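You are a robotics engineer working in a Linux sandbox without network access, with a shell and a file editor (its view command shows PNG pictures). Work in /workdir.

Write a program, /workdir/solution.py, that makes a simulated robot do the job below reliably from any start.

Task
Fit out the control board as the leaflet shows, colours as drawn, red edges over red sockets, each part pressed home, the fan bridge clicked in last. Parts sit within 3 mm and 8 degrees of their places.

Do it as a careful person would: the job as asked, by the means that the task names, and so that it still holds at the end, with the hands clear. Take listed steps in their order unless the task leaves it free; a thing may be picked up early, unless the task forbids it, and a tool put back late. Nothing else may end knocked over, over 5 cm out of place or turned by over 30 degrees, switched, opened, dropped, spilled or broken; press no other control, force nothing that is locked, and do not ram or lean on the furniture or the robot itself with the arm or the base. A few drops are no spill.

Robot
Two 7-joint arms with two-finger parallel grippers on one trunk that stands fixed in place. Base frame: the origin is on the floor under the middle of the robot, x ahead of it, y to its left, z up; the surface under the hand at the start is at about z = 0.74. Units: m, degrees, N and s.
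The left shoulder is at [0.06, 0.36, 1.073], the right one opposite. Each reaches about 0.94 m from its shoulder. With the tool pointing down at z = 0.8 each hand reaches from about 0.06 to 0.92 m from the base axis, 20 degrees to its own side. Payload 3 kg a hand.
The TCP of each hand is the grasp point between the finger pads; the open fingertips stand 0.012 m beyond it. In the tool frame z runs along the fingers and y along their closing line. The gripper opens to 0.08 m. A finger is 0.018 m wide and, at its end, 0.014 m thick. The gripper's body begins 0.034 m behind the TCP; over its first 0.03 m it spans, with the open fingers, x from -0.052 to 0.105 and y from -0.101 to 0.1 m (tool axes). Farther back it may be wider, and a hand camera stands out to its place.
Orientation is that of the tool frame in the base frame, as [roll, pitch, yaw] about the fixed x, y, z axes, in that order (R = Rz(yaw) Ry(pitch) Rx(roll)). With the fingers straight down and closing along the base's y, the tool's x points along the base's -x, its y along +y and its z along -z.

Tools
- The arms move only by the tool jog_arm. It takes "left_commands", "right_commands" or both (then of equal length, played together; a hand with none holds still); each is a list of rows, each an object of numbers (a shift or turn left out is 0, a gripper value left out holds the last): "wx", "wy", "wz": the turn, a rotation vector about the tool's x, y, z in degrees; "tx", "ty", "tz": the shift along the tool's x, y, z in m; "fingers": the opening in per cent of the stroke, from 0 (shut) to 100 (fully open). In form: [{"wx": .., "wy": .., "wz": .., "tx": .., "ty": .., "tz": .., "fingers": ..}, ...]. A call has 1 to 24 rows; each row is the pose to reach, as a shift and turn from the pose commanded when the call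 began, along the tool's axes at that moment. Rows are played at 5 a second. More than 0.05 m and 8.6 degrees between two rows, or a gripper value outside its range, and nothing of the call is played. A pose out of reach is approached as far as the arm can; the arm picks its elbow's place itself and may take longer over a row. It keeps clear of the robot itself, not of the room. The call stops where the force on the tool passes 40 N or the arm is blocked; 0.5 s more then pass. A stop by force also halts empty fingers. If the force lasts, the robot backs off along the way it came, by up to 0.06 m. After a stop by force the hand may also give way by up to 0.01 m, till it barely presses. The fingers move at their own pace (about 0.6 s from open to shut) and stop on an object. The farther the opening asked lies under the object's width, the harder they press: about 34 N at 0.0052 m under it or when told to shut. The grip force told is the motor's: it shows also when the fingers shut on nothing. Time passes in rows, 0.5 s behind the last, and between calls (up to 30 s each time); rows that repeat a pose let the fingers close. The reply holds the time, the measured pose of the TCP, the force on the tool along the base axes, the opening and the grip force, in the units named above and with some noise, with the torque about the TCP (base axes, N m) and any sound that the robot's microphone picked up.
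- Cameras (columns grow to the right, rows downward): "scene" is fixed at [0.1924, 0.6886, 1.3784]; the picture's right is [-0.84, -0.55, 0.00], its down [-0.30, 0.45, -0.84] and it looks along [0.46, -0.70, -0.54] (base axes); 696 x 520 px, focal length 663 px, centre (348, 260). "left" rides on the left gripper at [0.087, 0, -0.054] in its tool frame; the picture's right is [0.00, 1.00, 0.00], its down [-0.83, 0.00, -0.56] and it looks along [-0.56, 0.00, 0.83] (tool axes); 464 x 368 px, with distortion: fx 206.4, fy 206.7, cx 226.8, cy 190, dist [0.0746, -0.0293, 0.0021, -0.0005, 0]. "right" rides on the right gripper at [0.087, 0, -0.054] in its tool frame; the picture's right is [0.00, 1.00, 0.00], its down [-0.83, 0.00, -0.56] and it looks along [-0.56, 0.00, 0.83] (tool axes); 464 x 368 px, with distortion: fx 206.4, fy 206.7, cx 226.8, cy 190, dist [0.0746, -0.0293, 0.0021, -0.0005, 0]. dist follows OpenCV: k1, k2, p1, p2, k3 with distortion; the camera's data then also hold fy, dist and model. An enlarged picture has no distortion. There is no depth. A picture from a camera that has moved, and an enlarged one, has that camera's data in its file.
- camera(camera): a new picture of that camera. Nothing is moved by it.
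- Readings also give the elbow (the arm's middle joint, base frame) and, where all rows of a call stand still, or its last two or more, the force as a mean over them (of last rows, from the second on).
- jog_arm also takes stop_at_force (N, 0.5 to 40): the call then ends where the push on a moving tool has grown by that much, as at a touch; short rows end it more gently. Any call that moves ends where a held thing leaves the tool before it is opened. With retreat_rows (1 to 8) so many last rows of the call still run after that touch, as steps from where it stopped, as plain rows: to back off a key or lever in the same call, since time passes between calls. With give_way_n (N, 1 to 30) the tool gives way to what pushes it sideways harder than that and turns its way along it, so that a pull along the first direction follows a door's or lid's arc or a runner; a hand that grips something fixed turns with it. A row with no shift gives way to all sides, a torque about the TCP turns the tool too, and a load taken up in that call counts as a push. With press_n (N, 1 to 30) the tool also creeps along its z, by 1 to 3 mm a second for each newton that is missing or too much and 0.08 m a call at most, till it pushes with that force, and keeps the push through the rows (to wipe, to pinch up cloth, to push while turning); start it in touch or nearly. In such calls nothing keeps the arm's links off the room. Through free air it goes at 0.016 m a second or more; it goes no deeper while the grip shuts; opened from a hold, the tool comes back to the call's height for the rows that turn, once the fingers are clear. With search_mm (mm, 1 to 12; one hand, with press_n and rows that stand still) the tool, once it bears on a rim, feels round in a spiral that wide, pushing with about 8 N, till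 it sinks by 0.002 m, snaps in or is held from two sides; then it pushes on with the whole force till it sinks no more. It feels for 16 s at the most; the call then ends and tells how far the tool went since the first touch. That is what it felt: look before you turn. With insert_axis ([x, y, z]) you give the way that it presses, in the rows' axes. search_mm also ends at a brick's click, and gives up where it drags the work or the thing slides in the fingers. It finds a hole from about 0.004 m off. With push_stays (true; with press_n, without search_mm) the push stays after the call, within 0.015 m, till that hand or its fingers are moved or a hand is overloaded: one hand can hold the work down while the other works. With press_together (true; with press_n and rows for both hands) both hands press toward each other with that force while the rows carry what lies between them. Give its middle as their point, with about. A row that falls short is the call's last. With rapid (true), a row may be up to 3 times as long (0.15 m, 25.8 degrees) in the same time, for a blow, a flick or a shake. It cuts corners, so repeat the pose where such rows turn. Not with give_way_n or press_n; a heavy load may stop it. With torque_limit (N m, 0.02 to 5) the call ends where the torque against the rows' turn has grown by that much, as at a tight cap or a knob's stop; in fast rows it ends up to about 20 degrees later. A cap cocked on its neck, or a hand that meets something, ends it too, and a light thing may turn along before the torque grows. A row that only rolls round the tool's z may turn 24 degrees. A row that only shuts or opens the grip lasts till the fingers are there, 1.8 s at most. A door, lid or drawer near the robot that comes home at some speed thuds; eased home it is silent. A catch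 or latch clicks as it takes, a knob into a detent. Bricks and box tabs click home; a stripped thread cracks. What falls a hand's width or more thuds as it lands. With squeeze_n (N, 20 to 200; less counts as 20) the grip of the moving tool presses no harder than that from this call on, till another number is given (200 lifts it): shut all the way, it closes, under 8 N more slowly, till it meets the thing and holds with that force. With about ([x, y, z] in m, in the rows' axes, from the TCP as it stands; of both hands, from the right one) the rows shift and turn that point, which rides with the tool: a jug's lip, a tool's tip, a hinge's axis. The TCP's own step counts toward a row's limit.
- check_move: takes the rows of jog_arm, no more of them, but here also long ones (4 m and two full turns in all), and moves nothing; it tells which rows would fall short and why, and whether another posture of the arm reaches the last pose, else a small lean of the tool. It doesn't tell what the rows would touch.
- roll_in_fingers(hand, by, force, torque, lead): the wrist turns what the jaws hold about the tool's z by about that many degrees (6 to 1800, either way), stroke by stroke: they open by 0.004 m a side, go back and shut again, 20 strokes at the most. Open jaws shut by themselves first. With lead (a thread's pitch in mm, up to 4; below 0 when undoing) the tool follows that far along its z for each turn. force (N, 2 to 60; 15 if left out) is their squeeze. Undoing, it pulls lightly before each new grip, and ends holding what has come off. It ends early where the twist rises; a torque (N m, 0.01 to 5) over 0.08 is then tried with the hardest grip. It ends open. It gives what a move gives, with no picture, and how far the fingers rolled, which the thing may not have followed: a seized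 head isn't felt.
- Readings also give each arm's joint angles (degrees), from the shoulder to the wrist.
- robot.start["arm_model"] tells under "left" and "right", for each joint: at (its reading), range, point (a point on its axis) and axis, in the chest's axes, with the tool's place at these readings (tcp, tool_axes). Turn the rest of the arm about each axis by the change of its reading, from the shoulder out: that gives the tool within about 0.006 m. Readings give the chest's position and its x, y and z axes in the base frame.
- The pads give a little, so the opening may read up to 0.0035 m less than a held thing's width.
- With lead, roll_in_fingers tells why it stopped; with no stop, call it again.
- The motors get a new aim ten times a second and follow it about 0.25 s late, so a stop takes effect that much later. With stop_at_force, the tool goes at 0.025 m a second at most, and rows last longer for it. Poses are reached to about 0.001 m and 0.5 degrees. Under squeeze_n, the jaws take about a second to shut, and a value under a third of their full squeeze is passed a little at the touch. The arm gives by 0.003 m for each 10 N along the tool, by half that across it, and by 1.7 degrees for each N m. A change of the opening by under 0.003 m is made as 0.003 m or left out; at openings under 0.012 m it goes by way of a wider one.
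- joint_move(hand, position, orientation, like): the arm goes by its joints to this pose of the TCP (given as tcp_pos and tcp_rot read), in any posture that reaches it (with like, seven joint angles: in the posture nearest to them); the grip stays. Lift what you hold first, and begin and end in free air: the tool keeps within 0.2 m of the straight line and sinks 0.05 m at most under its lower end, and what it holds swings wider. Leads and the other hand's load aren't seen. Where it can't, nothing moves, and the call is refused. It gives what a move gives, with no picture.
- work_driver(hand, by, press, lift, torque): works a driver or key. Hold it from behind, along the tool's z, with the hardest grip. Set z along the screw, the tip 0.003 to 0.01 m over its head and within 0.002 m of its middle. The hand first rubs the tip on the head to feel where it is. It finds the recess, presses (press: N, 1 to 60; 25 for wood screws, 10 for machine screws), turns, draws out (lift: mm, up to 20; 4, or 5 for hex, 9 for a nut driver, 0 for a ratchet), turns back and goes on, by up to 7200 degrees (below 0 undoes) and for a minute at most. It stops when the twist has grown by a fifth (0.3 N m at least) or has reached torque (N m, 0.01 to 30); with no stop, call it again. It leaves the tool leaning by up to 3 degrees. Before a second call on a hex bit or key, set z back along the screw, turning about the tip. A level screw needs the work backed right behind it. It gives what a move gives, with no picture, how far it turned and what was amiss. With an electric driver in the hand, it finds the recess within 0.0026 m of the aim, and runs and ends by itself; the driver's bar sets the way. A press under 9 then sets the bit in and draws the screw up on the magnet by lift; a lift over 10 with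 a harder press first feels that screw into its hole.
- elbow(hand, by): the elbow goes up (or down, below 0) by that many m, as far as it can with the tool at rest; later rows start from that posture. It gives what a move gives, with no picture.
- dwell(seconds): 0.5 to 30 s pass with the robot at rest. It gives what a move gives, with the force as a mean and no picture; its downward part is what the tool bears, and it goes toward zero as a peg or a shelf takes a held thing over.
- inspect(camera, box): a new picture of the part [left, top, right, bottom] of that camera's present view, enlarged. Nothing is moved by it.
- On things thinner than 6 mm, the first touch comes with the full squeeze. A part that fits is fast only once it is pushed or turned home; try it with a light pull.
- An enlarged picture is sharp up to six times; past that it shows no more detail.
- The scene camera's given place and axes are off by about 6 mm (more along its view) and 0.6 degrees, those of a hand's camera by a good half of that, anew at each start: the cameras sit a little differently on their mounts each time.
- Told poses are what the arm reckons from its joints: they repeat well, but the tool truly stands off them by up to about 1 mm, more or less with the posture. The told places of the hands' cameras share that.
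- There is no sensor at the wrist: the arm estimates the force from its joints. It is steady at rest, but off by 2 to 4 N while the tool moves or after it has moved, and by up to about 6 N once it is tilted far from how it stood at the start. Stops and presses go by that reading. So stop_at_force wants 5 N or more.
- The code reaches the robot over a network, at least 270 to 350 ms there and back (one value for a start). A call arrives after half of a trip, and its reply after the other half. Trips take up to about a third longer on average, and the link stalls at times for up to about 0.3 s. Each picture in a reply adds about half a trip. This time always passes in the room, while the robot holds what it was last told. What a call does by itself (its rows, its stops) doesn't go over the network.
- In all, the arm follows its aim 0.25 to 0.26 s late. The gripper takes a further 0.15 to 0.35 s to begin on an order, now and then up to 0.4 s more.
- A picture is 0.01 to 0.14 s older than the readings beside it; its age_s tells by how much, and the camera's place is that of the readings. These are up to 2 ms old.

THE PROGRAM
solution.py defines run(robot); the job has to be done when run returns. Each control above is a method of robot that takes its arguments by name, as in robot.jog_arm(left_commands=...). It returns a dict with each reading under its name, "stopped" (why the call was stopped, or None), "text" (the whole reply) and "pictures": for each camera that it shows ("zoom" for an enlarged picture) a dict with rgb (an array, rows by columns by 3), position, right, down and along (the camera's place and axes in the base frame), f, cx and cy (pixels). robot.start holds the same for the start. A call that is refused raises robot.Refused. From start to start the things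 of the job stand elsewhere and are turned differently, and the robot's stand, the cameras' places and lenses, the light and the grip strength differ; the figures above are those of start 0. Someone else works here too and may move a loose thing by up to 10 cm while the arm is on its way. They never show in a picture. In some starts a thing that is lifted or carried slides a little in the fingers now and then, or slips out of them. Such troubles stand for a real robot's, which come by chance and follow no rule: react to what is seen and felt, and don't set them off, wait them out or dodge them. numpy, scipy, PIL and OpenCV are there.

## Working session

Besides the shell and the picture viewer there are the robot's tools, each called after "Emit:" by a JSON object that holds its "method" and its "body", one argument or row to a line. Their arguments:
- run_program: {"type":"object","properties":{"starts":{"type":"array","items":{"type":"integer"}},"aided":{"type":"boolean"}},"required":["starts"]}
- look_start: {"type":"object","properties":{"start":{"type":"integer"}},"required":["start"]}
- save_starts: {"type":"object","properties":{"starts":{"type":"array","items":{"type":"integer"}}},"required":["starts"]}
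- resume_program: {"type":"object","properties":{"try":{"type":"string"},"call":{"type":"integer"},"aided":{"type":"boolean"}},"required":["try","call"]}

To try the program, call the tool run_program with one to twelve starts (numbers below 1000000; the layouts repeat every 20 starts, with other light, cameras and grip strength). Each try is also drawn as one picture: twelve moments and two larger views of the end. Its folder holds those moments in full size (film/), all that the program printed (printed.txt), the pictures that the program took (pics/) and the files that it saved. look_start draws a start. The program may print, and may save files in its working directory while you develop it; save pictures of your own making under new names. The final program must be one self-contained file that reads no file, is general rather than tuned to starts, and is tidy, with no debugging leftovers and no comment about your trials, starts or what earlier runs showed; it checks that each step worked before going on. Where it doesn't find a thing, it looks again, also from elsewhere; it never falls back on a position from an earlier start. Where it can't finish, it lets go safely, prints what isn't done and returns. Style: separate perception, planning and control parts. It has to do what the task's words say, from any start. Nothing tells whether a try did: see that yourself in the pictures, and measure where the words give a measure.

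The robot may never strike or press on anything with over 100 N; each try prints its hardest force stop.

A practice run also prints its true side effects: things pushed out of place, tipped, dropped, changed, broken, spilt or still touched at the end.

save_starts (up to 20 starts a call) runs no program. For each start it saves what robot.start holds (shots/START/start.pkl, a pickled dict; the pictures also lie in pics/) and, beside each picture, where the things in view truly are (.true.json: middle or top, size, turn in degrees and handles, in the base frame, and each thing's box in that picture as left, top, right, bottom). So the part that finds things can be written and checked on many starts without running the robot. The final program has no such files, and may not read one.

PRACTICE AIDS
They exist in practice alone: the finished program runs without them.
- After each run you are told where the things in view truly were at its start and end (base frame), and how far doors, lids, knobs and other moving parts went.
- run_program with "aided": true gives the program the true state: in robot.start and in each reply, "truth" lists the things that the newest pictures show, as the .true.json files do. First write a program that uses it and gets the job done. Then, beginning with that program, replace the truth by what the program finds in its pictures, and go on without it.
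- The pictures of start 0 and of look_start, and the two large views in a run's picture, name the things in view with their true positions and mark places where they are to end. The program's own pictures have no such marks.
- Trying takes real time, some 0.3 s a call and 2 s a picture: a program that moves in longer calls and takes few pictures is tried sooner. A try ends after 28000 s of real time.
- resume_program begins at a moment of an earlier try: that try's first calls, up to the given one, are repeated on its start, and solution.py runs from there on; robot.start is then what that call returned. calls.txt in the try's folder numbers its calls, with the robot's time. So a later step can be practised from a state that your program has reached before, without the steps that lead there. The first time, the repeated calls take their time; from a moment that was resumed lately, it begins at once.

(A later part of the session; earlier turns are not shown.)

```bash
cd /workdir; for s in 11 12 13 14 15 16 17 18 19; do ln -s ../runs/008_start$s data/$s; done; cd dev; sed -i 's/for s in range(11)/for s in range(20)/' m_board2.py; python3 m_board2.py | tail -18 | cut -c1-120; sed -i 's/^        val=cv2.*$//; s/^for (s,h),(C,F) in cal.items():/for (s,h),(C,F) in sorted(cal.items(),reverse=True):/; s/zip(cal,sets)/zip(sorted(cal,reverse=True),sets)/' m_pad.py; python3 m_pad.py | tail -11
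```

```text
11 l rms 0.27 corr [  2.57  -0.53 -10.53] [ 0.31  0.33 -0.92] board [632.56 -48.2  740.24] -89.11 0.30 sup 0.81
11 r rms 0.23 corr [4.65 1.68 1.43] [ 0.04 -0.41  0.58] board [633.71 -48.3  740.8 ] -90.68 0.32 sup 0.81
12 l rms 0.22 corr [0.6  0.14 0.77] [ 0.26 -0.04 -0.77] board [635.88 -49.33 740.47] -89.46 0.51 sup 0.78
12 r rms 0.19 corr [ 1.6  -2.59  5.27] [ 0.05 -0.42  0.32] board [635.95 -50.11 738.68] -90.48 0.27 sup 0.83
13 l rms 0.25 corr [ 2.76 -0.13  1.  ] [ 0.18 -0.09  0.15] board [636.45 -99.72 739.16] -90.35 0.33 sup 0.80
13 r rms 0.19 corr [0.22 2.66 4.11] [ 0.51 -0.46  0.36] board [ 636.84 -101.59  739.49] -90.32 0.44 sup 0.79
14 l rms 0.30 corr [ 5.53  1.05 -5.87] [ 0.09 -0.48 -0.17] board [685.89 -50.42 739.61] -89.84 0.37 sup 0.81
14 r rms 0.26 corr [2.21 3.23 2.37] [ 0.24 -0.37  0.47] board [685.01 -51.3  737.73] -90.27 0.33 sup 0.81
15 l rms 0.30 corr [-3.26 -0.18 -4.75] [0.12 0.09 0.38] board [633.89 -49.62 739.75] -90.41 0.34 sup 0.85
15 r rms 0.30 corr [-1.85  1.18 -7.04] [-0.02  0.14 -0.19] board [635.17 -48.96 739.48] -89.99 0.34 sup 0.84
16 l rms 0.21 corr [-1.88 -2.09  7.15] [ 0.43  0.93 -0.86] board [684.03 -52.1  738.48] -88.90 0.46 sup 0.79
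16 r rms 0.19 corr [ 1.37 -1.19  4.38] [ 0.02 -0.24  0.05] board [684.83 -51.31 741.06] -90.30 0.43 sup 0.79
17 l rms 0.30 corr [-0.39  0.56 -0.26] [ 0.61  0.18 -0.99] board [635.73 -50.96 739.2 ] -89.28 0.56 sup 0.79
17 r rms 0.36 corr [ 5.91  0.61 -2.39] [-0.1  -0.63  1.43] board [634.23 -51.02 740.63] -91.31 0.68 sup 0.78
18 l rms 0.21 corr [-0.96  1.14 -6.2 ] [ 0.26 -0.   -0.24] board [685.61 -51.41 741.56] -89.75 0.40 sup 0.77
18 r rms 0.37 corr [ 0.95 -2.07 -4.52] [ 0.26 -0.58  1.27] board [684.7  -52.12 741.07] -91.43 0.65 sup 0.75
19 l rms 0.31 corr [-1.08  1.78  2.79] [ 0.12 -0.13 -0.15] board [683.86 -99.45 739.86] -90.05 0.55 sup 0.78
19 r rms 0.20 corr [ 0.88  1.6  -6.9 ] [0.06 0.01 0.1 ] board [684.25 -99.03 740.76] -90.19 0.27 sup 0.83
med [ 0.01  0.01  0.    0.06 -0.   -0.09] sd [0.34 0.35 0.68 0.1  0.   0.2 ]
x0=-8.65, x1=8.75, z0=-5.18, z1=10.73, y0=1.20, y1=9.47
0.26484745043971875
[-0.01  2.22  0.07  0.01  3.05  0.17  0.01   nan -0.18]
[ 0.09  3.03  0.05  0.06  3.39  0.15 -0.07  3.48 -0.18]
[-1.1  -0.98 -0.6  -0.31 -0.16 -0.1   1.05  2.75 -0.17]
[-0.02  2.5  -0.19 -0.03  3.3   0.15 -0.02   nan -0.07]
[-1.97 -0.99 -0.72 -0.65 -0.19 -0.8   0.77  1.33 -0.03]
[ 0.03  2.73 -0.37  0.14  3.05 -0.29 -0.06   nan  0.14]
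[ 0.02  2.36 -0.06  0.13  3.05 -0.63  0.01  3.47  0.35]
[ 0.19  2.19 -1.99  0.17  2.33 -0.71  0.07   nan  0.06]
```

```bash
cd /workdir && ls -la . src dev && cat src/00_head.py src/10_shape.py
```

```text
.:
total 52
drwxr-xr-x 10 agent agent 4096 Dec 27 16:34 .
drwxr-xr-x 22 root  root  4096 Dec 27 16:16 ..
drwxr-xr-x  2 agent agent 4096 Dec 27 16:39 data
drwxr-xr-x  2 agent agent 4096 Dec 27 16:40 dev
drwxr-xr-x  2 agent agent 4096 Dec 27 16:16 pics
drwxr-xr-x 26 agent agent 4096 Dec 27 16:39 runs
drwxr-xr-x 22 agent agent 4096 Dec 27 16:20 shots
-rw-r--r--  1 agent agent 5720 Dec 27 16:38 solution.py
drwxr-xr-x  2 agent agent 4096 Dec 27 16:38 src
drwxr-xr-x  3 agent agent 4096 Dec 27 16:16 start0
drwxr-xr-x  2 agent agent 4096 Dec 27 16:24 v

dev:
total 116
drwxr-xr-x  2 agent agent  4096 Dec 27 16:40 .
drwxr-xr-x 10 agent agent  4096 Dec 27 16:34 ..
-rw-r--r--  1 agent agent   728 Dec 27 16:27 a1.py
-rw-r--r--  1 agent agent  1785 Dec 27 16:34 a2.py
-rw-r--r--  1 agent agent  1673 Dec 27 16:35 board_fit.pkl
-rwxr-xr-x  1 agent agent   269 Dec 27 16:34 build.sh
-rw-r--r--  1 agent agent 13253 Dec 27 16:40 calib0.pkl
-rw-r--r--  1 agent agent  6773 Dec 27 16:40 calib1.pkl
-rw-r--r--  1 agent agent  1888 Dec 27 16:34 dv.py
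-rw-r--r--  1 agent agent  1151 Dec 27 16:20 e1.py
-rw-r--r--  1 agent agent  1018 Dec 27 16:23 e2.py
-rw-r--r--  1 agent agent  1404 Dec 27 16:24 e3.py
-rw-r--r--  1 agent agent  2613 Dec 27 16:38 e4.py
-rw-r--r--  1 agent agent  1449 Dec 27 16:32 e5.py
-rw-r--r--  1 agent agent  2099 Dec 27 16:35 m_board.py
-rw-r--r--  1 agent agent  1627 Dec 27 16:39 m_board2.py
-rw-r--r--  1 agent agent  3060 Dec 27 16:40 m_pad.py
-rw-r--r--  1 agent agent  2533 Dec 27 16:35 metro.py
-rw-r--r--  1 agent agent 16963 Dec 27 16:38 sol.py
-rw-r--r--  1 agent agent   694 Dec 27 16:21 tile.py
-rw-r--r--  1 agent agent  3107 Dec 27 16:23 xbase.py

src:
total 36
drwxr-xr-x  2 agent agent 4096 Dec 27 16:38 .
drwxr-xr-x 10 agent agent 4096 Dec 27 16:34 ..
-rw-r--r--  1 agent agent 2110 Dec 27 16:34 00_head.py
-rw-r--r--  1 agent agent 4279 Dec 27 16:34 10_shape.py
-rw-r--r--  1 agent agent 9263 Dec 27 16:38 20_view.py
-rw-r--r--  1 agent agent 1311 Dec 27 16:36 22_fit.py
"""Fits out the control board as the leaflet shows.

Every part is found by colour, measured by fitting its shape to enlarged pictures, turned upright
by passing it from hand to hand where it lies on its side, and pressed into its socket.

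Parts of this file: geometry, shapes, perception, planning, control, the job.
"""
import itertools
from dataclasses import dataclass, field

import cv2
import numpy as np
from scipy.spatial.transform import Rotation

MM = 0.001
HANDS = ("left", "right")
UP = np.array([0.0, 0.0, 1.0])


class Trouble(Exception):
    """A step did not work; the job decides whether to try it again."""


# ======================================================================================
# Geometry
# ======================================================================================

def turn(axis, degrees):
    return Rotation.from_euler(axis, degrees, degrees=True).as_matrix()


def pose(position=(0, 0, 0), rotation=None):
    T = np.eye(4)
    T[:3, 3] = position
    if rotation is not None:
        T[:3, :3] = rotation
    return T


def inverse(T):
    return pose(-T[:3, :3].T @ T[:3, 3], T[:3, :3].T)


def apply(T, points):
    return np.asarray(points) @ T[:3, :3].T + T[:3, 3]


def shifted(T, shift):
    return pose(T[:3, 3] + shift, T[:3, :3])


def twist(step):
    """The pose of a shift (first three numbers) and a rotation vector (last three)."""
    return pose(step[:3], Rotation.from_rotvec(step[3:]).as_matrix())


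def angle_of(R):
    return float(np.degrees(np.arccos(np.clip((np.trace(R[:3, :3]) - 1) / 2, -1, 1))))


def angle_between(a, b):
    return float(np.degrees(np.arccos(np.clip(unit(a) @ unit(b), -1, 1))))


def unit(v):
    v = np.asarray(v, float)
    return v / (np.linalg.norm(v, axis=-1, keepdims=True) + 1e-12)


def distance(a, b):
    return float(np.linalg.norm(np.asarray(a) - np.asarray(b)))


def axes(y, z):
    """The rotation with this z axis whose y axis is nearest to the given one."""
    z = unit(z)
    x = unit(np.cross(y, z))
    return np.column_stack([x, np.cross(z, x), z])


DOWN = np.diag([-1.0, 1.0, -1.0])


# ======================================================================================
# Shapes
# ======================================================================================

COLOURS = ("none", "blue", "green", "red", "orange", "gold", "purple", "black", "pale")
NONE, BLUE, GREEN, RED, ORANGE, GOLD, PURPLE, BLACK, PALE = range(len(COLOURS))
SLABS = np.array([[1, 0, 0], [0, 1, 0], [0, 0, 1], [1, 1, 0], [1, -1, 0],
                  [1, 0, 1], [1, 0, -1], [0, 1, 1], [0, 1, -1]], float)


def box(x, y, z, colour=NONE, bevel=0.0):
    """A box from its ranges in mm; a single number is a width about zero."""
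    ranges = [(-r / 2, r / 2) if np.isscalar(r) else sorted(r) for r in (x, y, z)]
    return np.r_[np.mean(ranges, 1) * MM, np.ptp(ranges, 1) * MM / 2, bevel * MM, colour]


def about(middle, width):
    return middle - width / 2, middle + width / 2


class Shape:
    """A union of bevelled boxes that share their axes."""

    def __init__(self, boxes):
        self.boxes = np.array(boxes)
        self.middle, self.half = self.boxes[:, :3], self.boxes[:, 3:6]
        self.bevel, self.colour = self.boxes[:, 6], self.boxes[:, 7].astype(int)
        reach = self.half @ np.abs(SLABS).T
        reach[:, 3:] -= self.bevel[:, None]
        self.slab_low = self.middle @ SLABS.T - reach
        self.slab_high = self.middle @ SLABS.T + reach
        self.low, self.high = (self.middle - self.half).min(0), (self.middle + self.half).max(0)
        self.centre = (self.low + self.high) / 2
        self.radius = distance(self.low, self.high) / 2
        signs = np.array(list(itertools.product((-1, 1), repeat=3)))
        self.corners = (self.middle[:, None] + signs * self.half[:, None]).reshape(-1, 3)
        self._edges = None

    def cast(self, origin, rays):
        """Depth (inf where it misses) and box number of the first hit of each ray."""
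        count = 9 if self.bevel.any() else 3
        along = (rays @ SLABS[:count].T).T
        scale = (1 / np.where(np.abs(along) < 1e-9, 1e-9, along)).astype(np.float32)
        start = SLABS @ origin
        near = np.zeros((len(self.boxes), len(rays)), np.float32)
        far = np.full_like(near, np.inf)
        for k in range(count):
            a = np.outer((self.slab_low[:, k] - start[k]).astype(np.float32), scale[k])
            b = np.outer((self.slab_high[:, k] - start[k]).astype(np.float32), scale[k])
            np.maximum(near, np.minimum(a, b), out=near)
            np.minimum(far, np.maximum(a, b), out=far)
        near[near > far] = np.inf
        return near.min(0), near.argmin(0)

    def gap(self, points):
        """Distance of each point from the shape, below zero inside it."""
        outside = np.abs(points[:, None, :] - self.middle) - self.half
        return (np.linalg.norm(np.maximum(outside, 0), axis=2) + np.minimum(outside.max(2), 0)).min(1)

    def edges(self):
        """Ends of all edges, the normals of the two faces at each, and its box number."""
        if self._edges is None:
            rows, eye = [], np.eye(3)
            for n, (middle, half, bevel) in enumerate(zip(self.middle, self.half, self.bevel)):
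                for i, j, k in itertools.permutations(range(3)):
                    if bevel == 0 and i > j:
                        continue
                    for si, sj in itertools.product((-1, 1), repeat=2):
                        face, other = si * eye[i], sj * eye[j]
                        point = middle + face * half[i] + other * (half[j] - bevel)
                        run = eye[k] * (half[k] - bevel)
                        rows.append(np.r_[point - run, point + run, face, other + face * (bevel > 0), n])
            rows = np.array(rows)
            self._edges = rows[:, 0:3], rows[:, 3:6], rows[:, 6:9], rows[:, 9:12], rows[:, 12].astype(int)
        return self._edges

    def skin(self, spacing):
        """Points all over the surface, about so far apart."""
        points = []
        for middle, half in zip(self.middle, self.half):
            ticks = [np.linspace(-1, 1, int(np.ceil(2 * h / spacing)) + 1) for h in half]
            grid = np.stack(np.meshgrid(*ticks), -1).reshape(-1, 3)
            points.append(middle + grid[np.abs(grid).max(1) > 0.999] * half)
        return np.concatenate(points)
```

```bash
cd /workdir && cat src/20_view.py src/22_fit.py dev/xbase.py dev/dv.py dev/metro.py dev/build.sh
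```

```text
# ======================================================================================
# Perception: pictures and colours
# ======================================================================================

def ramp(value, zero, one):
    return np.clip((value - zero) / (one - zero), 0, 1)


def colour_maps(rgb):
    """For each pixel, how well it agrees with each of the named colours (0 to 1)."""
    hsv = cv2.cvtColor(rgb, cv2.COLOR_RGB2HSV)
    hue, saturation, value = hsv[..., 0], hsv[..., 1], hsv[..., 2]
    vivid = ramp(saturation, 0.28, 0.48) * ramp(saturation * value, 0.02, 0.06)
    warm = ramp(saturation, 0.36, 0.56) * ramp(saturation * value, 0.03, 0.08)

    def band(middle, width, fade):
        return ramp(np.abs((hue - middle + 180) % 360 - 180), width + fade, width)

    maps = np.zeros(rgb.shape[:2] + (len(COLOURS),), np.float32)
    maps[..., BLUE] = vivid * band(222, 20, 14)
    maps[..., GREEN] = vivid * band(132, 35, 20)
    maps[..., RED] = vivid * band(355, 14, 8)
    maps[..., ORANGE] = warm * band(22, 9, 8)
    maps[..., GOLD] = warm * band(46, 14, 8)
    maps[..., PURPLE] = vivid * band(275, 22, 14)
    coloured = maps.max(2)
    maps[..., BLACK] = (1 - coloured) * ramp(value, 0.48, 0.28)
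    maps[..., PALE] = (1 - coloured) * ramp(value, 0.10, 0.24)
    maps[..., NONE] = 1 - coloured
    return maps


class View:
    """A picture without distortion, with the pose of its camera."""

    def __init__(self, picture, correction=None, balance=(1, 1, 1)):
        rgb = np.asarray(picture["rgb"])
        self.f, self.centre = picture["f"], np.array([picture["cx"], picture["cy"]]) - 0.5
        if picture.get("dist") is not None:
            lens = np.array([[self.f, 0, self.centre[0]], [0, picture["fy"], self.centre[1]], [0, 0, 1]])
            plain = lens.copy()
            plain[1, 1] = self.f
            rgb = cv2.undistort(rgb, lens, np.asarray(picture["dist"], float), None, plain)
        self.rgb = rgb.astype(np.float32) / 255 * np.float32(balance)
        self.size = np.array(rgb.shape[1::-1])
        self.told = pose(picture["position"], axes(picture["down"], picture["along"]))
        self.camera = self.told if correction is None else self.told @ correction
        self.colours = colour_maps(cv2.GaussianBlur(self.rgb, (0, 0), 0.8))
        self.hidden_by = []
        self._blurred = {}

    def blurred(self, sigma):
        if sigma not in self._blurred:
            self._blurred[sigma] = cv2.GaussianBlur(np.sqrt(self.rgb), (0, 0), sigma)
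        return self._blurred[sigma]

    def pixels(self, points, frame=None):
        """Where points lie in the picture; they are given in the base frame or in that of a thing."""
        local = apply(inverse(self.camera) @ (np.eye(4) if frame is None else frame), points)
        return local[..., :2] / np.maximum(local[..., 2:], 1e-4) * self.f + self.centre

    def rays(self, pixels):
        flat = (np.asarray(pixels, float) - self.centre) / self.f
        return np.concatenate([flat, np.ones_like(flat[..., :1])], -1) @ self.camera[:3, :3].T

    def on_level(self, pixels, height):
        rays = self.rays(pixels)
        return self.camera[:3, 3] + rays * (height - self.camera[2, 3]) / np.minimum(rays[..., 2:], -1e-3)

    def inside(self, pixels, margin=0):
        return ((pixels >= margin) & (pixels <= self.size - 1 - margin)).all(-1)

    def cast(self, shape, frame, pixels):
        back = inverse(frame)
        return shape.cast(apply(back, self.camera[:3, 3]), self.rays(pixels) @ back[:3, :3].T)

    def cover(self, pixels):
        """Depth of the nearest thing that is known to stand in the view."""
        depth = np.full(len(pixels), np.inf)
        for shape, frame in self.hidden_by:
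            depth = np.minimum(depth, self.cast(shape, frame, pixels)[0])
        return depth


def sample(image, pixels):
    """Values of an image at a two-dimensional array of places."""
    places = np.ascontiguousarray(pixels, np.float32)
    if image.ndim == 2 or image.shape[2] <= 4:
        return cv2.remap(image, places, None, cv2.INTER_LINEAR, borderMode=cv2.BORDER_REPLICATE)
    at = np.clip(np.rint(places).astype(int), 0, np.array(image.shape[1::-1]) - 1)
    return image[at[..., 1], at[..., 0]]


# ======================================================================================
# Perception: fitting shapes to edges
# ======================================================================================

@dataclass
class Matches:
    """Points on a shape's outline, and where the edge was found across each of them."""
    points: np.ndarray
    normals: np.ndarray
    found: np.ndarray
    weights: np.ndarray
    source: np.ndarray

    def errors(self, view, frame):
        return ((view.pixels(self.points, frame) - self.found) * self.normals).sum(1)


def outline(view, shape, frame, spacing, thinnest):
    """Visible points on the shape's outlines, their normals in the picture, and the colours on both sides."""
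    start, end, face_a, face_b, number = shape.edges()
    eye = apply(inverse(frame), view.camera[:3, 3])
    scale = view.f / distance(eye, shape.centre)
    wanted = (((eye - start) * face_a).sum(1) > 0) != (((eye - start) * face_b).sum(1) > 0)
    wanted &= (np.sort(shape.half, 1)[:, 1] * 2 * scale >= thinnest)[number]
    chosen = np.flatnonzero(wanted)
    a, b = view.pixels(start[chosen], frame), view.pixels(end[chosen], frame)
    counts = np.minimum(np.linalg.norm(b - a, axis=1) / spacing + 0.6, 60).astype(int)
    which = np.repeat(np.arange(len(chosen)), counts)
    share = (np.arange(len(which)) - np.repeat(np.cumsum(counts) - counts, counts) + 0.5) / counts[which]
    edge = chosen[which]
    points = start[edge] + (end[edge] - start[edge]) * share[:, None]
    pixels = view.pixels(points, frame)
    normals = unit((b - a)[which] @ np.array([[0, 1], [-1, 0]]))
    outward = view.pixels(points + (face_a[edge] + face_b[edge]) * 1e-4, frame) - pixels
    normals *= np.where((outward * normals).sum(1) < 0, -1, 1)[:, None]
    depth = apply(inverse(view.camera) @ frame, points)[:, 2]
    keep = np.flatnonzero(view.inside(pixels, 3) & (depth > 0.01))
    if len(keep) == 0:
        return points[keep], pixels[keep], normals[keep], keep, keep, np.zeros((0, 2))
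    pixels, normals, depth, edge = pixels[keep], normals[keep], depth[keep], edge[keep]
    sides = np.concatenate([pixels - 0.7 * normals, pixels + 1.2 * normals])
    (near_in, near_out), (box_in, box_out) = (r.reshape(2, -1) for r in view.cast(shape, frame, sides))
    inner = shape.colour[number[edge]]
    outer = np.where(np.isfinite(near_out), shape.colour[box_out], -1)
    good = (box_in == number[edge]) & np.isfinite(near_in) & (inner != outer) & (near_out > depth - 3 / scale)
    good &= view.cover(pixels) > depth - MM
    source = np.column_stack([edge, share[keep]])
    return points[keep][good], pixels[good], normals[good], inner[good], outer[good], source[good]


def match_edges(view, shape, frame, reach):
    """Looks across the outline, up to reach pixels each way, for an edge between the right colours."""
    step = max(1.0, reach / 8)
    points, pixels, normals, inner, outer, source = outline(view, shape, frame, 5 + step, reach * 0.8)
    if len(points) == 0:
        return Matches(points, normals, pixels, np.zeros(0), source)
    count = int(np.ceil(reach / step))
    offsets = np.arange(-count - 3, count + 4) * step
    lines = pixels[:, None] + offsets[None, :, None] * normals[:, None]
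    profile = sample(view.blurred(round(0.7 * step, 1)), lines)
    slope = np.linalg.norm(profile[:, 2:] - profile[:, :-2], axis=2)
    colours = sample(view.colours, lines)
    row = np.arange(len(points))
    own = colours[row, :, inner]
    beyond = np.where(outer[:, None] >= 0, 0.3 + 0.7 * colours[row, :, outer], 1.0)
    beyond = beyond * (1 - np.where(inner >= PALE, 0, 0.7)[:, None] * own)
    fits = (0.05 + (own[:, :-6] + own[:, 1:-5]) / 2) * (beyond[:, 5:-1] + beyond[:, 6:]) / 2
    before, here, after = slope[:, 1:-3], slope[:, 2:-2], slope[:, 3:-1]
    quality = fits * here / (here + 0.08) * ((here >= before) & (here >= after))
    best = (quality * np.exp(-0.5 * (offsets[3:-3] / reach) ** 2)).argmax(1)
    low, top, high = before[row, best], here[row, best], after[row, best]
    between = np.clip((high - low) / (2 * (2 * top - low - high) + 1e-6), -0.5, 0.5)
    found = pixels + (offsets[3:-3][best] + between * step)[:, None] * normals
    return Matches(points, normals, found, quality[row, best] * view.inside(found, 2), source)


def descend(errors, count, weights, soft, prior, rounds=3):
    """Robust Gauss-Newton steps on count small numbers; prior gives further residuals."""
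    x = np.zeros(count)
    probes = np.eye(count) * 1e-5
    now, held = errors(x), prior(x)
    jacobian = np.column_stack([(errors(p) - now) / 1e-5 for p in probes])
    prior_jacobian = np.column_stack([(prior(p) - held) / 1e-5 for p in probes])
    for _ in range(rounds):
        w = weights / (1 + ((now + jacobian @ x) / soft) ** 2) ** 2 / soft ** 2
        normal = jacobian.T @ (jacobian * w[:, None]) + prior_jacobian.T @ prior_jacobian
        x = -np.linalg.solve(normal, jacobian.T @ (w * now) + prior_jacobian.T @ held)
    return x


def fit_shape(views, shape, frame, reaches, hold=None):
    """Moves a shape till its outlines lie on the edges in all views; hold(frame) gives residuals to keep small."""
    to_centre = pose(shape.centre)
    for reach in reaches:
        matches = [match_edges(view, shape, frame, reach) for view in views]
        weights = np.concatenate([m.weights for m in matches])
        if weights.sum() < 2:
            break

        def moved(x):
            return frame @ to_centre @ twist(x) @ inverse(to_centre)

        def errors(x):
            return np.concatenate([m.errors(view, moved(x)) for m, view in zip(matches, views)])

        def prior(x):
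            damping = np.r_[x[:3] / (1.5 * MM), x[3:] * shape.radius / (1.5 * MM)]
            return damping if hold is None else np.r_[damping, hold(moved(x))]

        frame = moved(descend(errors, 6, weights, max(0.8, reach / 2.5), prior))
    return frame


def edge_support(views, shape, frame, within=1.5):
    """The share of the outline that has an edge right on it."""
    hits = []
    for view in views:
        matches = match_edges(view, shape, frame, 3)
        hits.append((np.abs(matches.errors(view, frame)) < within) * ramp(matches.weights, 0.03, 0.15))
    hits = np.concatenate(hits)
    return float(hits.sum() / (len(hits) + 5))

import numpy as np, cv2, time, pickle, os, sys
from scipy.spatial.transform import Rotation as Rot
def R_of(rpy): return Rot.from_euler('xyz', rpy, degrees=True).as_matrix()
def Rz(a): return Rot.from_euler('z', a, degrees=True).as_matrix()
def Ry(a): return Rot.from_euler('y', a, degrees=True).as_matrix()
def Rx(a): return Rot.from_euler('x', a, degrees=True).as_matrix()
DOWN=np.diag([-1.,1,-1])
CAMP=np.array([0.087,0,-0.054]); CAMA=np.array([-0.5615,0,0.8275])
class X:
    def __init__(s, robot):
        s.r=robot; s.last=robot.start; s.n=0
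        s.cmd={h:(np.array(robot.start[h+'_tcp_pos']),R_of(robot.start[h+'_tcp_rot'])) for h in ('left','right')}
    def meas(s,h): return np.array(s.last[h+'_tcp_pos']),R_of(s.last[h+'_tcp_rot'])
    def move(s,h,p,R,fingers=None,step=0.045,astep=8,**kw):
        p=np.array(p,float)
        while True:
            p0,R0=s.cmd[h]
            d=R0.T@(p-p0); w=Rot.from_matrix(R0.T@R).as_rotvec(degrees=True)
            n=max(1,int(np.ceil(max(np.linalg.norm(d)/step,np.linalg.norm(w)/astep))))
            m=min(n,24); rows=[]
            for i in range(1,m+1):
                a=i/n
                row=dict(zip(('tx','ty','tz','wx','wy','wz'),map(float,np.r_[d*a,w*a])))
                if fingers is not None: row['fingers']=fingers
                rows.append(row)
            s.last=s.r.jog_arm(**{h+'_commands':rows},**kw)
            a=m/n
            s.cmd[h]=(p0+R0@d*a,R0@Rot.from_rotvec(w*a,degrees=True).as_matrix())
            if s.last['stopped']:
                print('STOP',s.last['stopped']); s.cmd[h]=s.meas(h); return s.last
            if m==n:
                e=np.linalg.norm(s.meas(h)[0]-p)
                if e>0.003: print('short',e, s.last['text'][:300])
                return s.last
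    def save(s,name,rep):
        pickle.dump(rep,open(name+'.pkl','wb'))
        for c,p in rep.get('pictures',{}).items():
            cv2.imwrite(f'{name}_{c}.png',p['rgb'][:,:,::-1])
    def look(s,h,target,dist,R):
        s.move(h,np.array(target)-R@(CAMP+CAMA*dist),R)
    def campose(s,h):
        p,R=s.meas(h)
        return p+R@CAMP, R@np.array([[0,1,0],[-0.8275,0,-0.5615],[-0.5615,0,0.8275]]).T
    def zoom(s,h,point,size,name=None,minw=78):
        c,Rc=s.campose(h); q=Rc.T@(np.array(point)-c)
        x,y=q[:2]/q[2]; r2=x*x+y*y; k=1+0.0746*r2-0.0293*r2*r2
        u,v=226.8+206.4*x*k,190+206.7*y*k
        w=max(minw,206.4*size/q[2]); hh=w*368/464
        u=np.clip(u,w/2,464-w/2); v=np.clip(v,hh/2,368-hh/2)
        r=s.r.inspect(camera=h,box=[int(round(u-w/2)),int(round(v-hh/2)),int(round(u+w/2)),int(round(v+hh/2))])
        r['tool']=s.meas(h); r['hand']=h; r['width']=s.last[h+'_width']
        if name: s.save(name,r)
        return r
    def grip(s,h,f,n=3,**kw):
        s.last=s.r.jog_arm(**{h+'_commands':[{'fingers':f}]*n},**kw); return s.last
    def orbit(s,h,name,c,yaws,size=0.05,up=0.045,back=0.0):
        for a in yaws:
            R=Rz(a)@DOWN
            s.move(h,np.array(c)+[0,0,up]+R@np.array([back,0,0]),R)
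            s.zoom(h,c,size,f'{name}_{a}')
        p,R=s.cmd[h]; s.move(h,[p[0],p[1],0.9],R)
import pickle,glob,sys,time
from sol import *
np.set_printoptions(precision=2,suppress=True,linewidth=200)
def load(f,corr=None,bal=(1,1,1)):
    r=pickle.load(open(f,'rb')); p=list(r['pictures'].values())[0]
    v=View(p,corr,bal); v.rep=r; v.name=f.split('/')[-1][:-4]
    if 'tool' in r: v.tool=pose(*r['tool'])
    return v
def img(v): return np.clip(v.rgb[:,:,::-1]*255,0,255).astype(np.uint8).copy()
def rect(v,T,xr,yr,z,s=5,grid=10):
    xs=np.arange(xr[0],xr[1],1/s); ys=np.arange(yr[1],yr[0],-1/s)
    P=np.stack(list(np.meshgrid(xs,ys))+[np.full((len(ys),len(xs)),z)],-1)*MM
    im=cv2.remap(img(v),v.pixels(P,T).astype(np.float32),None,cv2.INTER_CUBIC)
    o=im.copy()
    for x in np.arange(np.ceil(xr[0]/grid)*grid,xr[1],grid):
        u=int((x-xr[0])*s); cv2.line(o,(u,0),(u,len(ys)),(255,255,0),1); cv2.putText(im,'%d'%x,(u,10),0,0.35,(0,255,255),1)
    for y in np.arange(np.ceil(yr[0]/grid)*grid,yr[1],grid):
        u=int((yr[1]-y)*s); cv2.line(o,(0,u),(len(xs),u),(255,255,0),1); cv2.putText(im,'%d'%y,(0,u),0,0.35,(0,255,255),1)
    return cv2.addWeighted(im,0.75,o,0.25,0)
def overlay(v,items,s=1.5,im=None,col=(255,255,0)):
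    im=cv2.resize(img(v),None,fx=s,fy=s,interpolation=cv2.INTER_CUBIC) if im is None else im
    for sh,T in items:
        for p in outline(v,sh,T,3/s,0)[1]:
            q=(p+0.5)*s-0.5; im[int(round(q[1])),int(round(q[0]))]=col
    return im
def tile(ims,cols,out,rot=True,names=None):
    h=max(i.shape[0] for i in ims); w=max(i.shape[1] for i in ims)
    W=np.zeros((h*((len(ims)+cols-1)//cols),w*cols,3),np.uint8)
    for k,i in enumerate(ims):
        i=(i[::-1,::-1] if rot else i).copy()
        if names: cv2.putText(i,str(names[k]),(3,12),0,0.42,(0,0,0),3); cv2.putText(i,str(names[k]),(3,12),0,0.42,(0,255,255),1)
        W[k//cols*h:k//cols*h+i.shape[0],k%cols*w:k%cols*w+i.shape[1]]=i
    cv2.imwrite('/workdir/v/'+out+'.png',W)
from dv import *
from scipy.optimize import least_squares
def metro(build,P,free,vs,frames,which,corr,reaches,fixcorr=False,dof=range(6),fscale=False,verbose=True,perview=0):
    """frames: list of poses; which[i] frame index of view i; corr: dict hand->4x4"""
    dof=list(dof); hands=sorted(corr); f0=[v.f for v in vs]; fs=[1.0]; extra=[np.eye(4) for v in vs]
    for reach in reaches:
        sh=build(P)
        for v,e in zip(vs,extra): v.camera=v.told@corr[v.rep['hand']]@e
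        ms=[match_edges(v,sh,frames[w],reach) for v,w in zip(vs,which)]
        nP=len(free); nF=len(dof)*len(frames); nC=0 if fixcorr else 6*len(hands); nV=6*len(vs) if perview else 0
        def unpack(x):
            Q=dict(P); Q.update({k:P[k]+x[i]*1000 for i,k in enumerate(free)})
            Fs=[]
            for j,T in enumerate(frames):
                s=np.zeros(6); s[dof]=x[nP+j*len(dof):nP+(j+1)*len(dof)]; Fs.append(T@twist(s))
            C={h:corr[h]@twist(x[nP+nF+6*j:nP+nF+6*j+6]) if nC else corr[h] for j,h in enumerate(hands)}
            E=[e@twist(x[nP+nF+nC+6*j:nP+nF+nC+6*j+6]) if nV else e for j,e in enumerate(extra)]
            return Q,Fs,C,E,fs[0]+(x[-1] if fscale else 0)
        cache={}
        def err(x):
            Q,Fs,C,E,k=unpack(x); key=tuple(x[:nP])
            if key not in cache: cache[key]=build(Q).edges()
            a,b=cache[key][:2]; out=[]
            for v,w,m,f,e in zip(vs,which,ms,f0,E):
                v.camera=v.told@C[v.rep['hand']]@e; v.f=f*k
                i=m.source[:,0].astype(int); pts=a[i]+(b[i]-a[i])*m.source[:,1:]
                out.append(((v.pixels(pts,Fs[w])-m.found)*m.normals).sum(1))
            return np.concatenate(out)
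        def prior(x):
            r=[x[:nP]/0.0007,x[nP:nP+nF+nC]/0.02,x[-1:]/0.01]
            if nV:
                for j,e in enumerate(extra):
                    y=x[nP+nF+nC+6*j:nP+nF+nC+6*j+6]+np.r_[e[:3,3],Rotation.from_matrix(e[:3,:3]).as_rotvec()]
                    r.append(y/np.r_[[perview*MM/8]*3,[perview*0.003/8]*3])
            return np.concatenate(r)
        W=np.concatenate([m.weights for m in ms])
        x=descend(err,nP+nF+nC+nV+1,W,max(0.7,reach/2.5),prior,5)
        e=err(x); P,frames,corr,extra,fs[0]=unpack(x)
        if verbose and reach==reaches[-1]: print(reach,len(e),'med err %.2f'%np.median(np.abs(e[W>0.2])),'fs',fs)
    return P,frames,corr
def show(P,free=None): print(', '.join('%s=%.2f'%(k,P[k]) for k in (free or P)))
def showT(T): print(T[:3,3]*1000,Rotation.from_matrix(T[:3,:3]).as_rotvec(degrees=True))
#!/bin/bash
# builds dev/sol.py from src/*; with an argument also writes solution.py (plus optional extra dev file)
cd /workdir; cat src/*.py > dev/sol.py
if [ "$1" = final ]; then cp dev/sol.py solution.py; elif [ -n "$1" ]; then cat dev/sol.py "$@" > solution.py; fi
```

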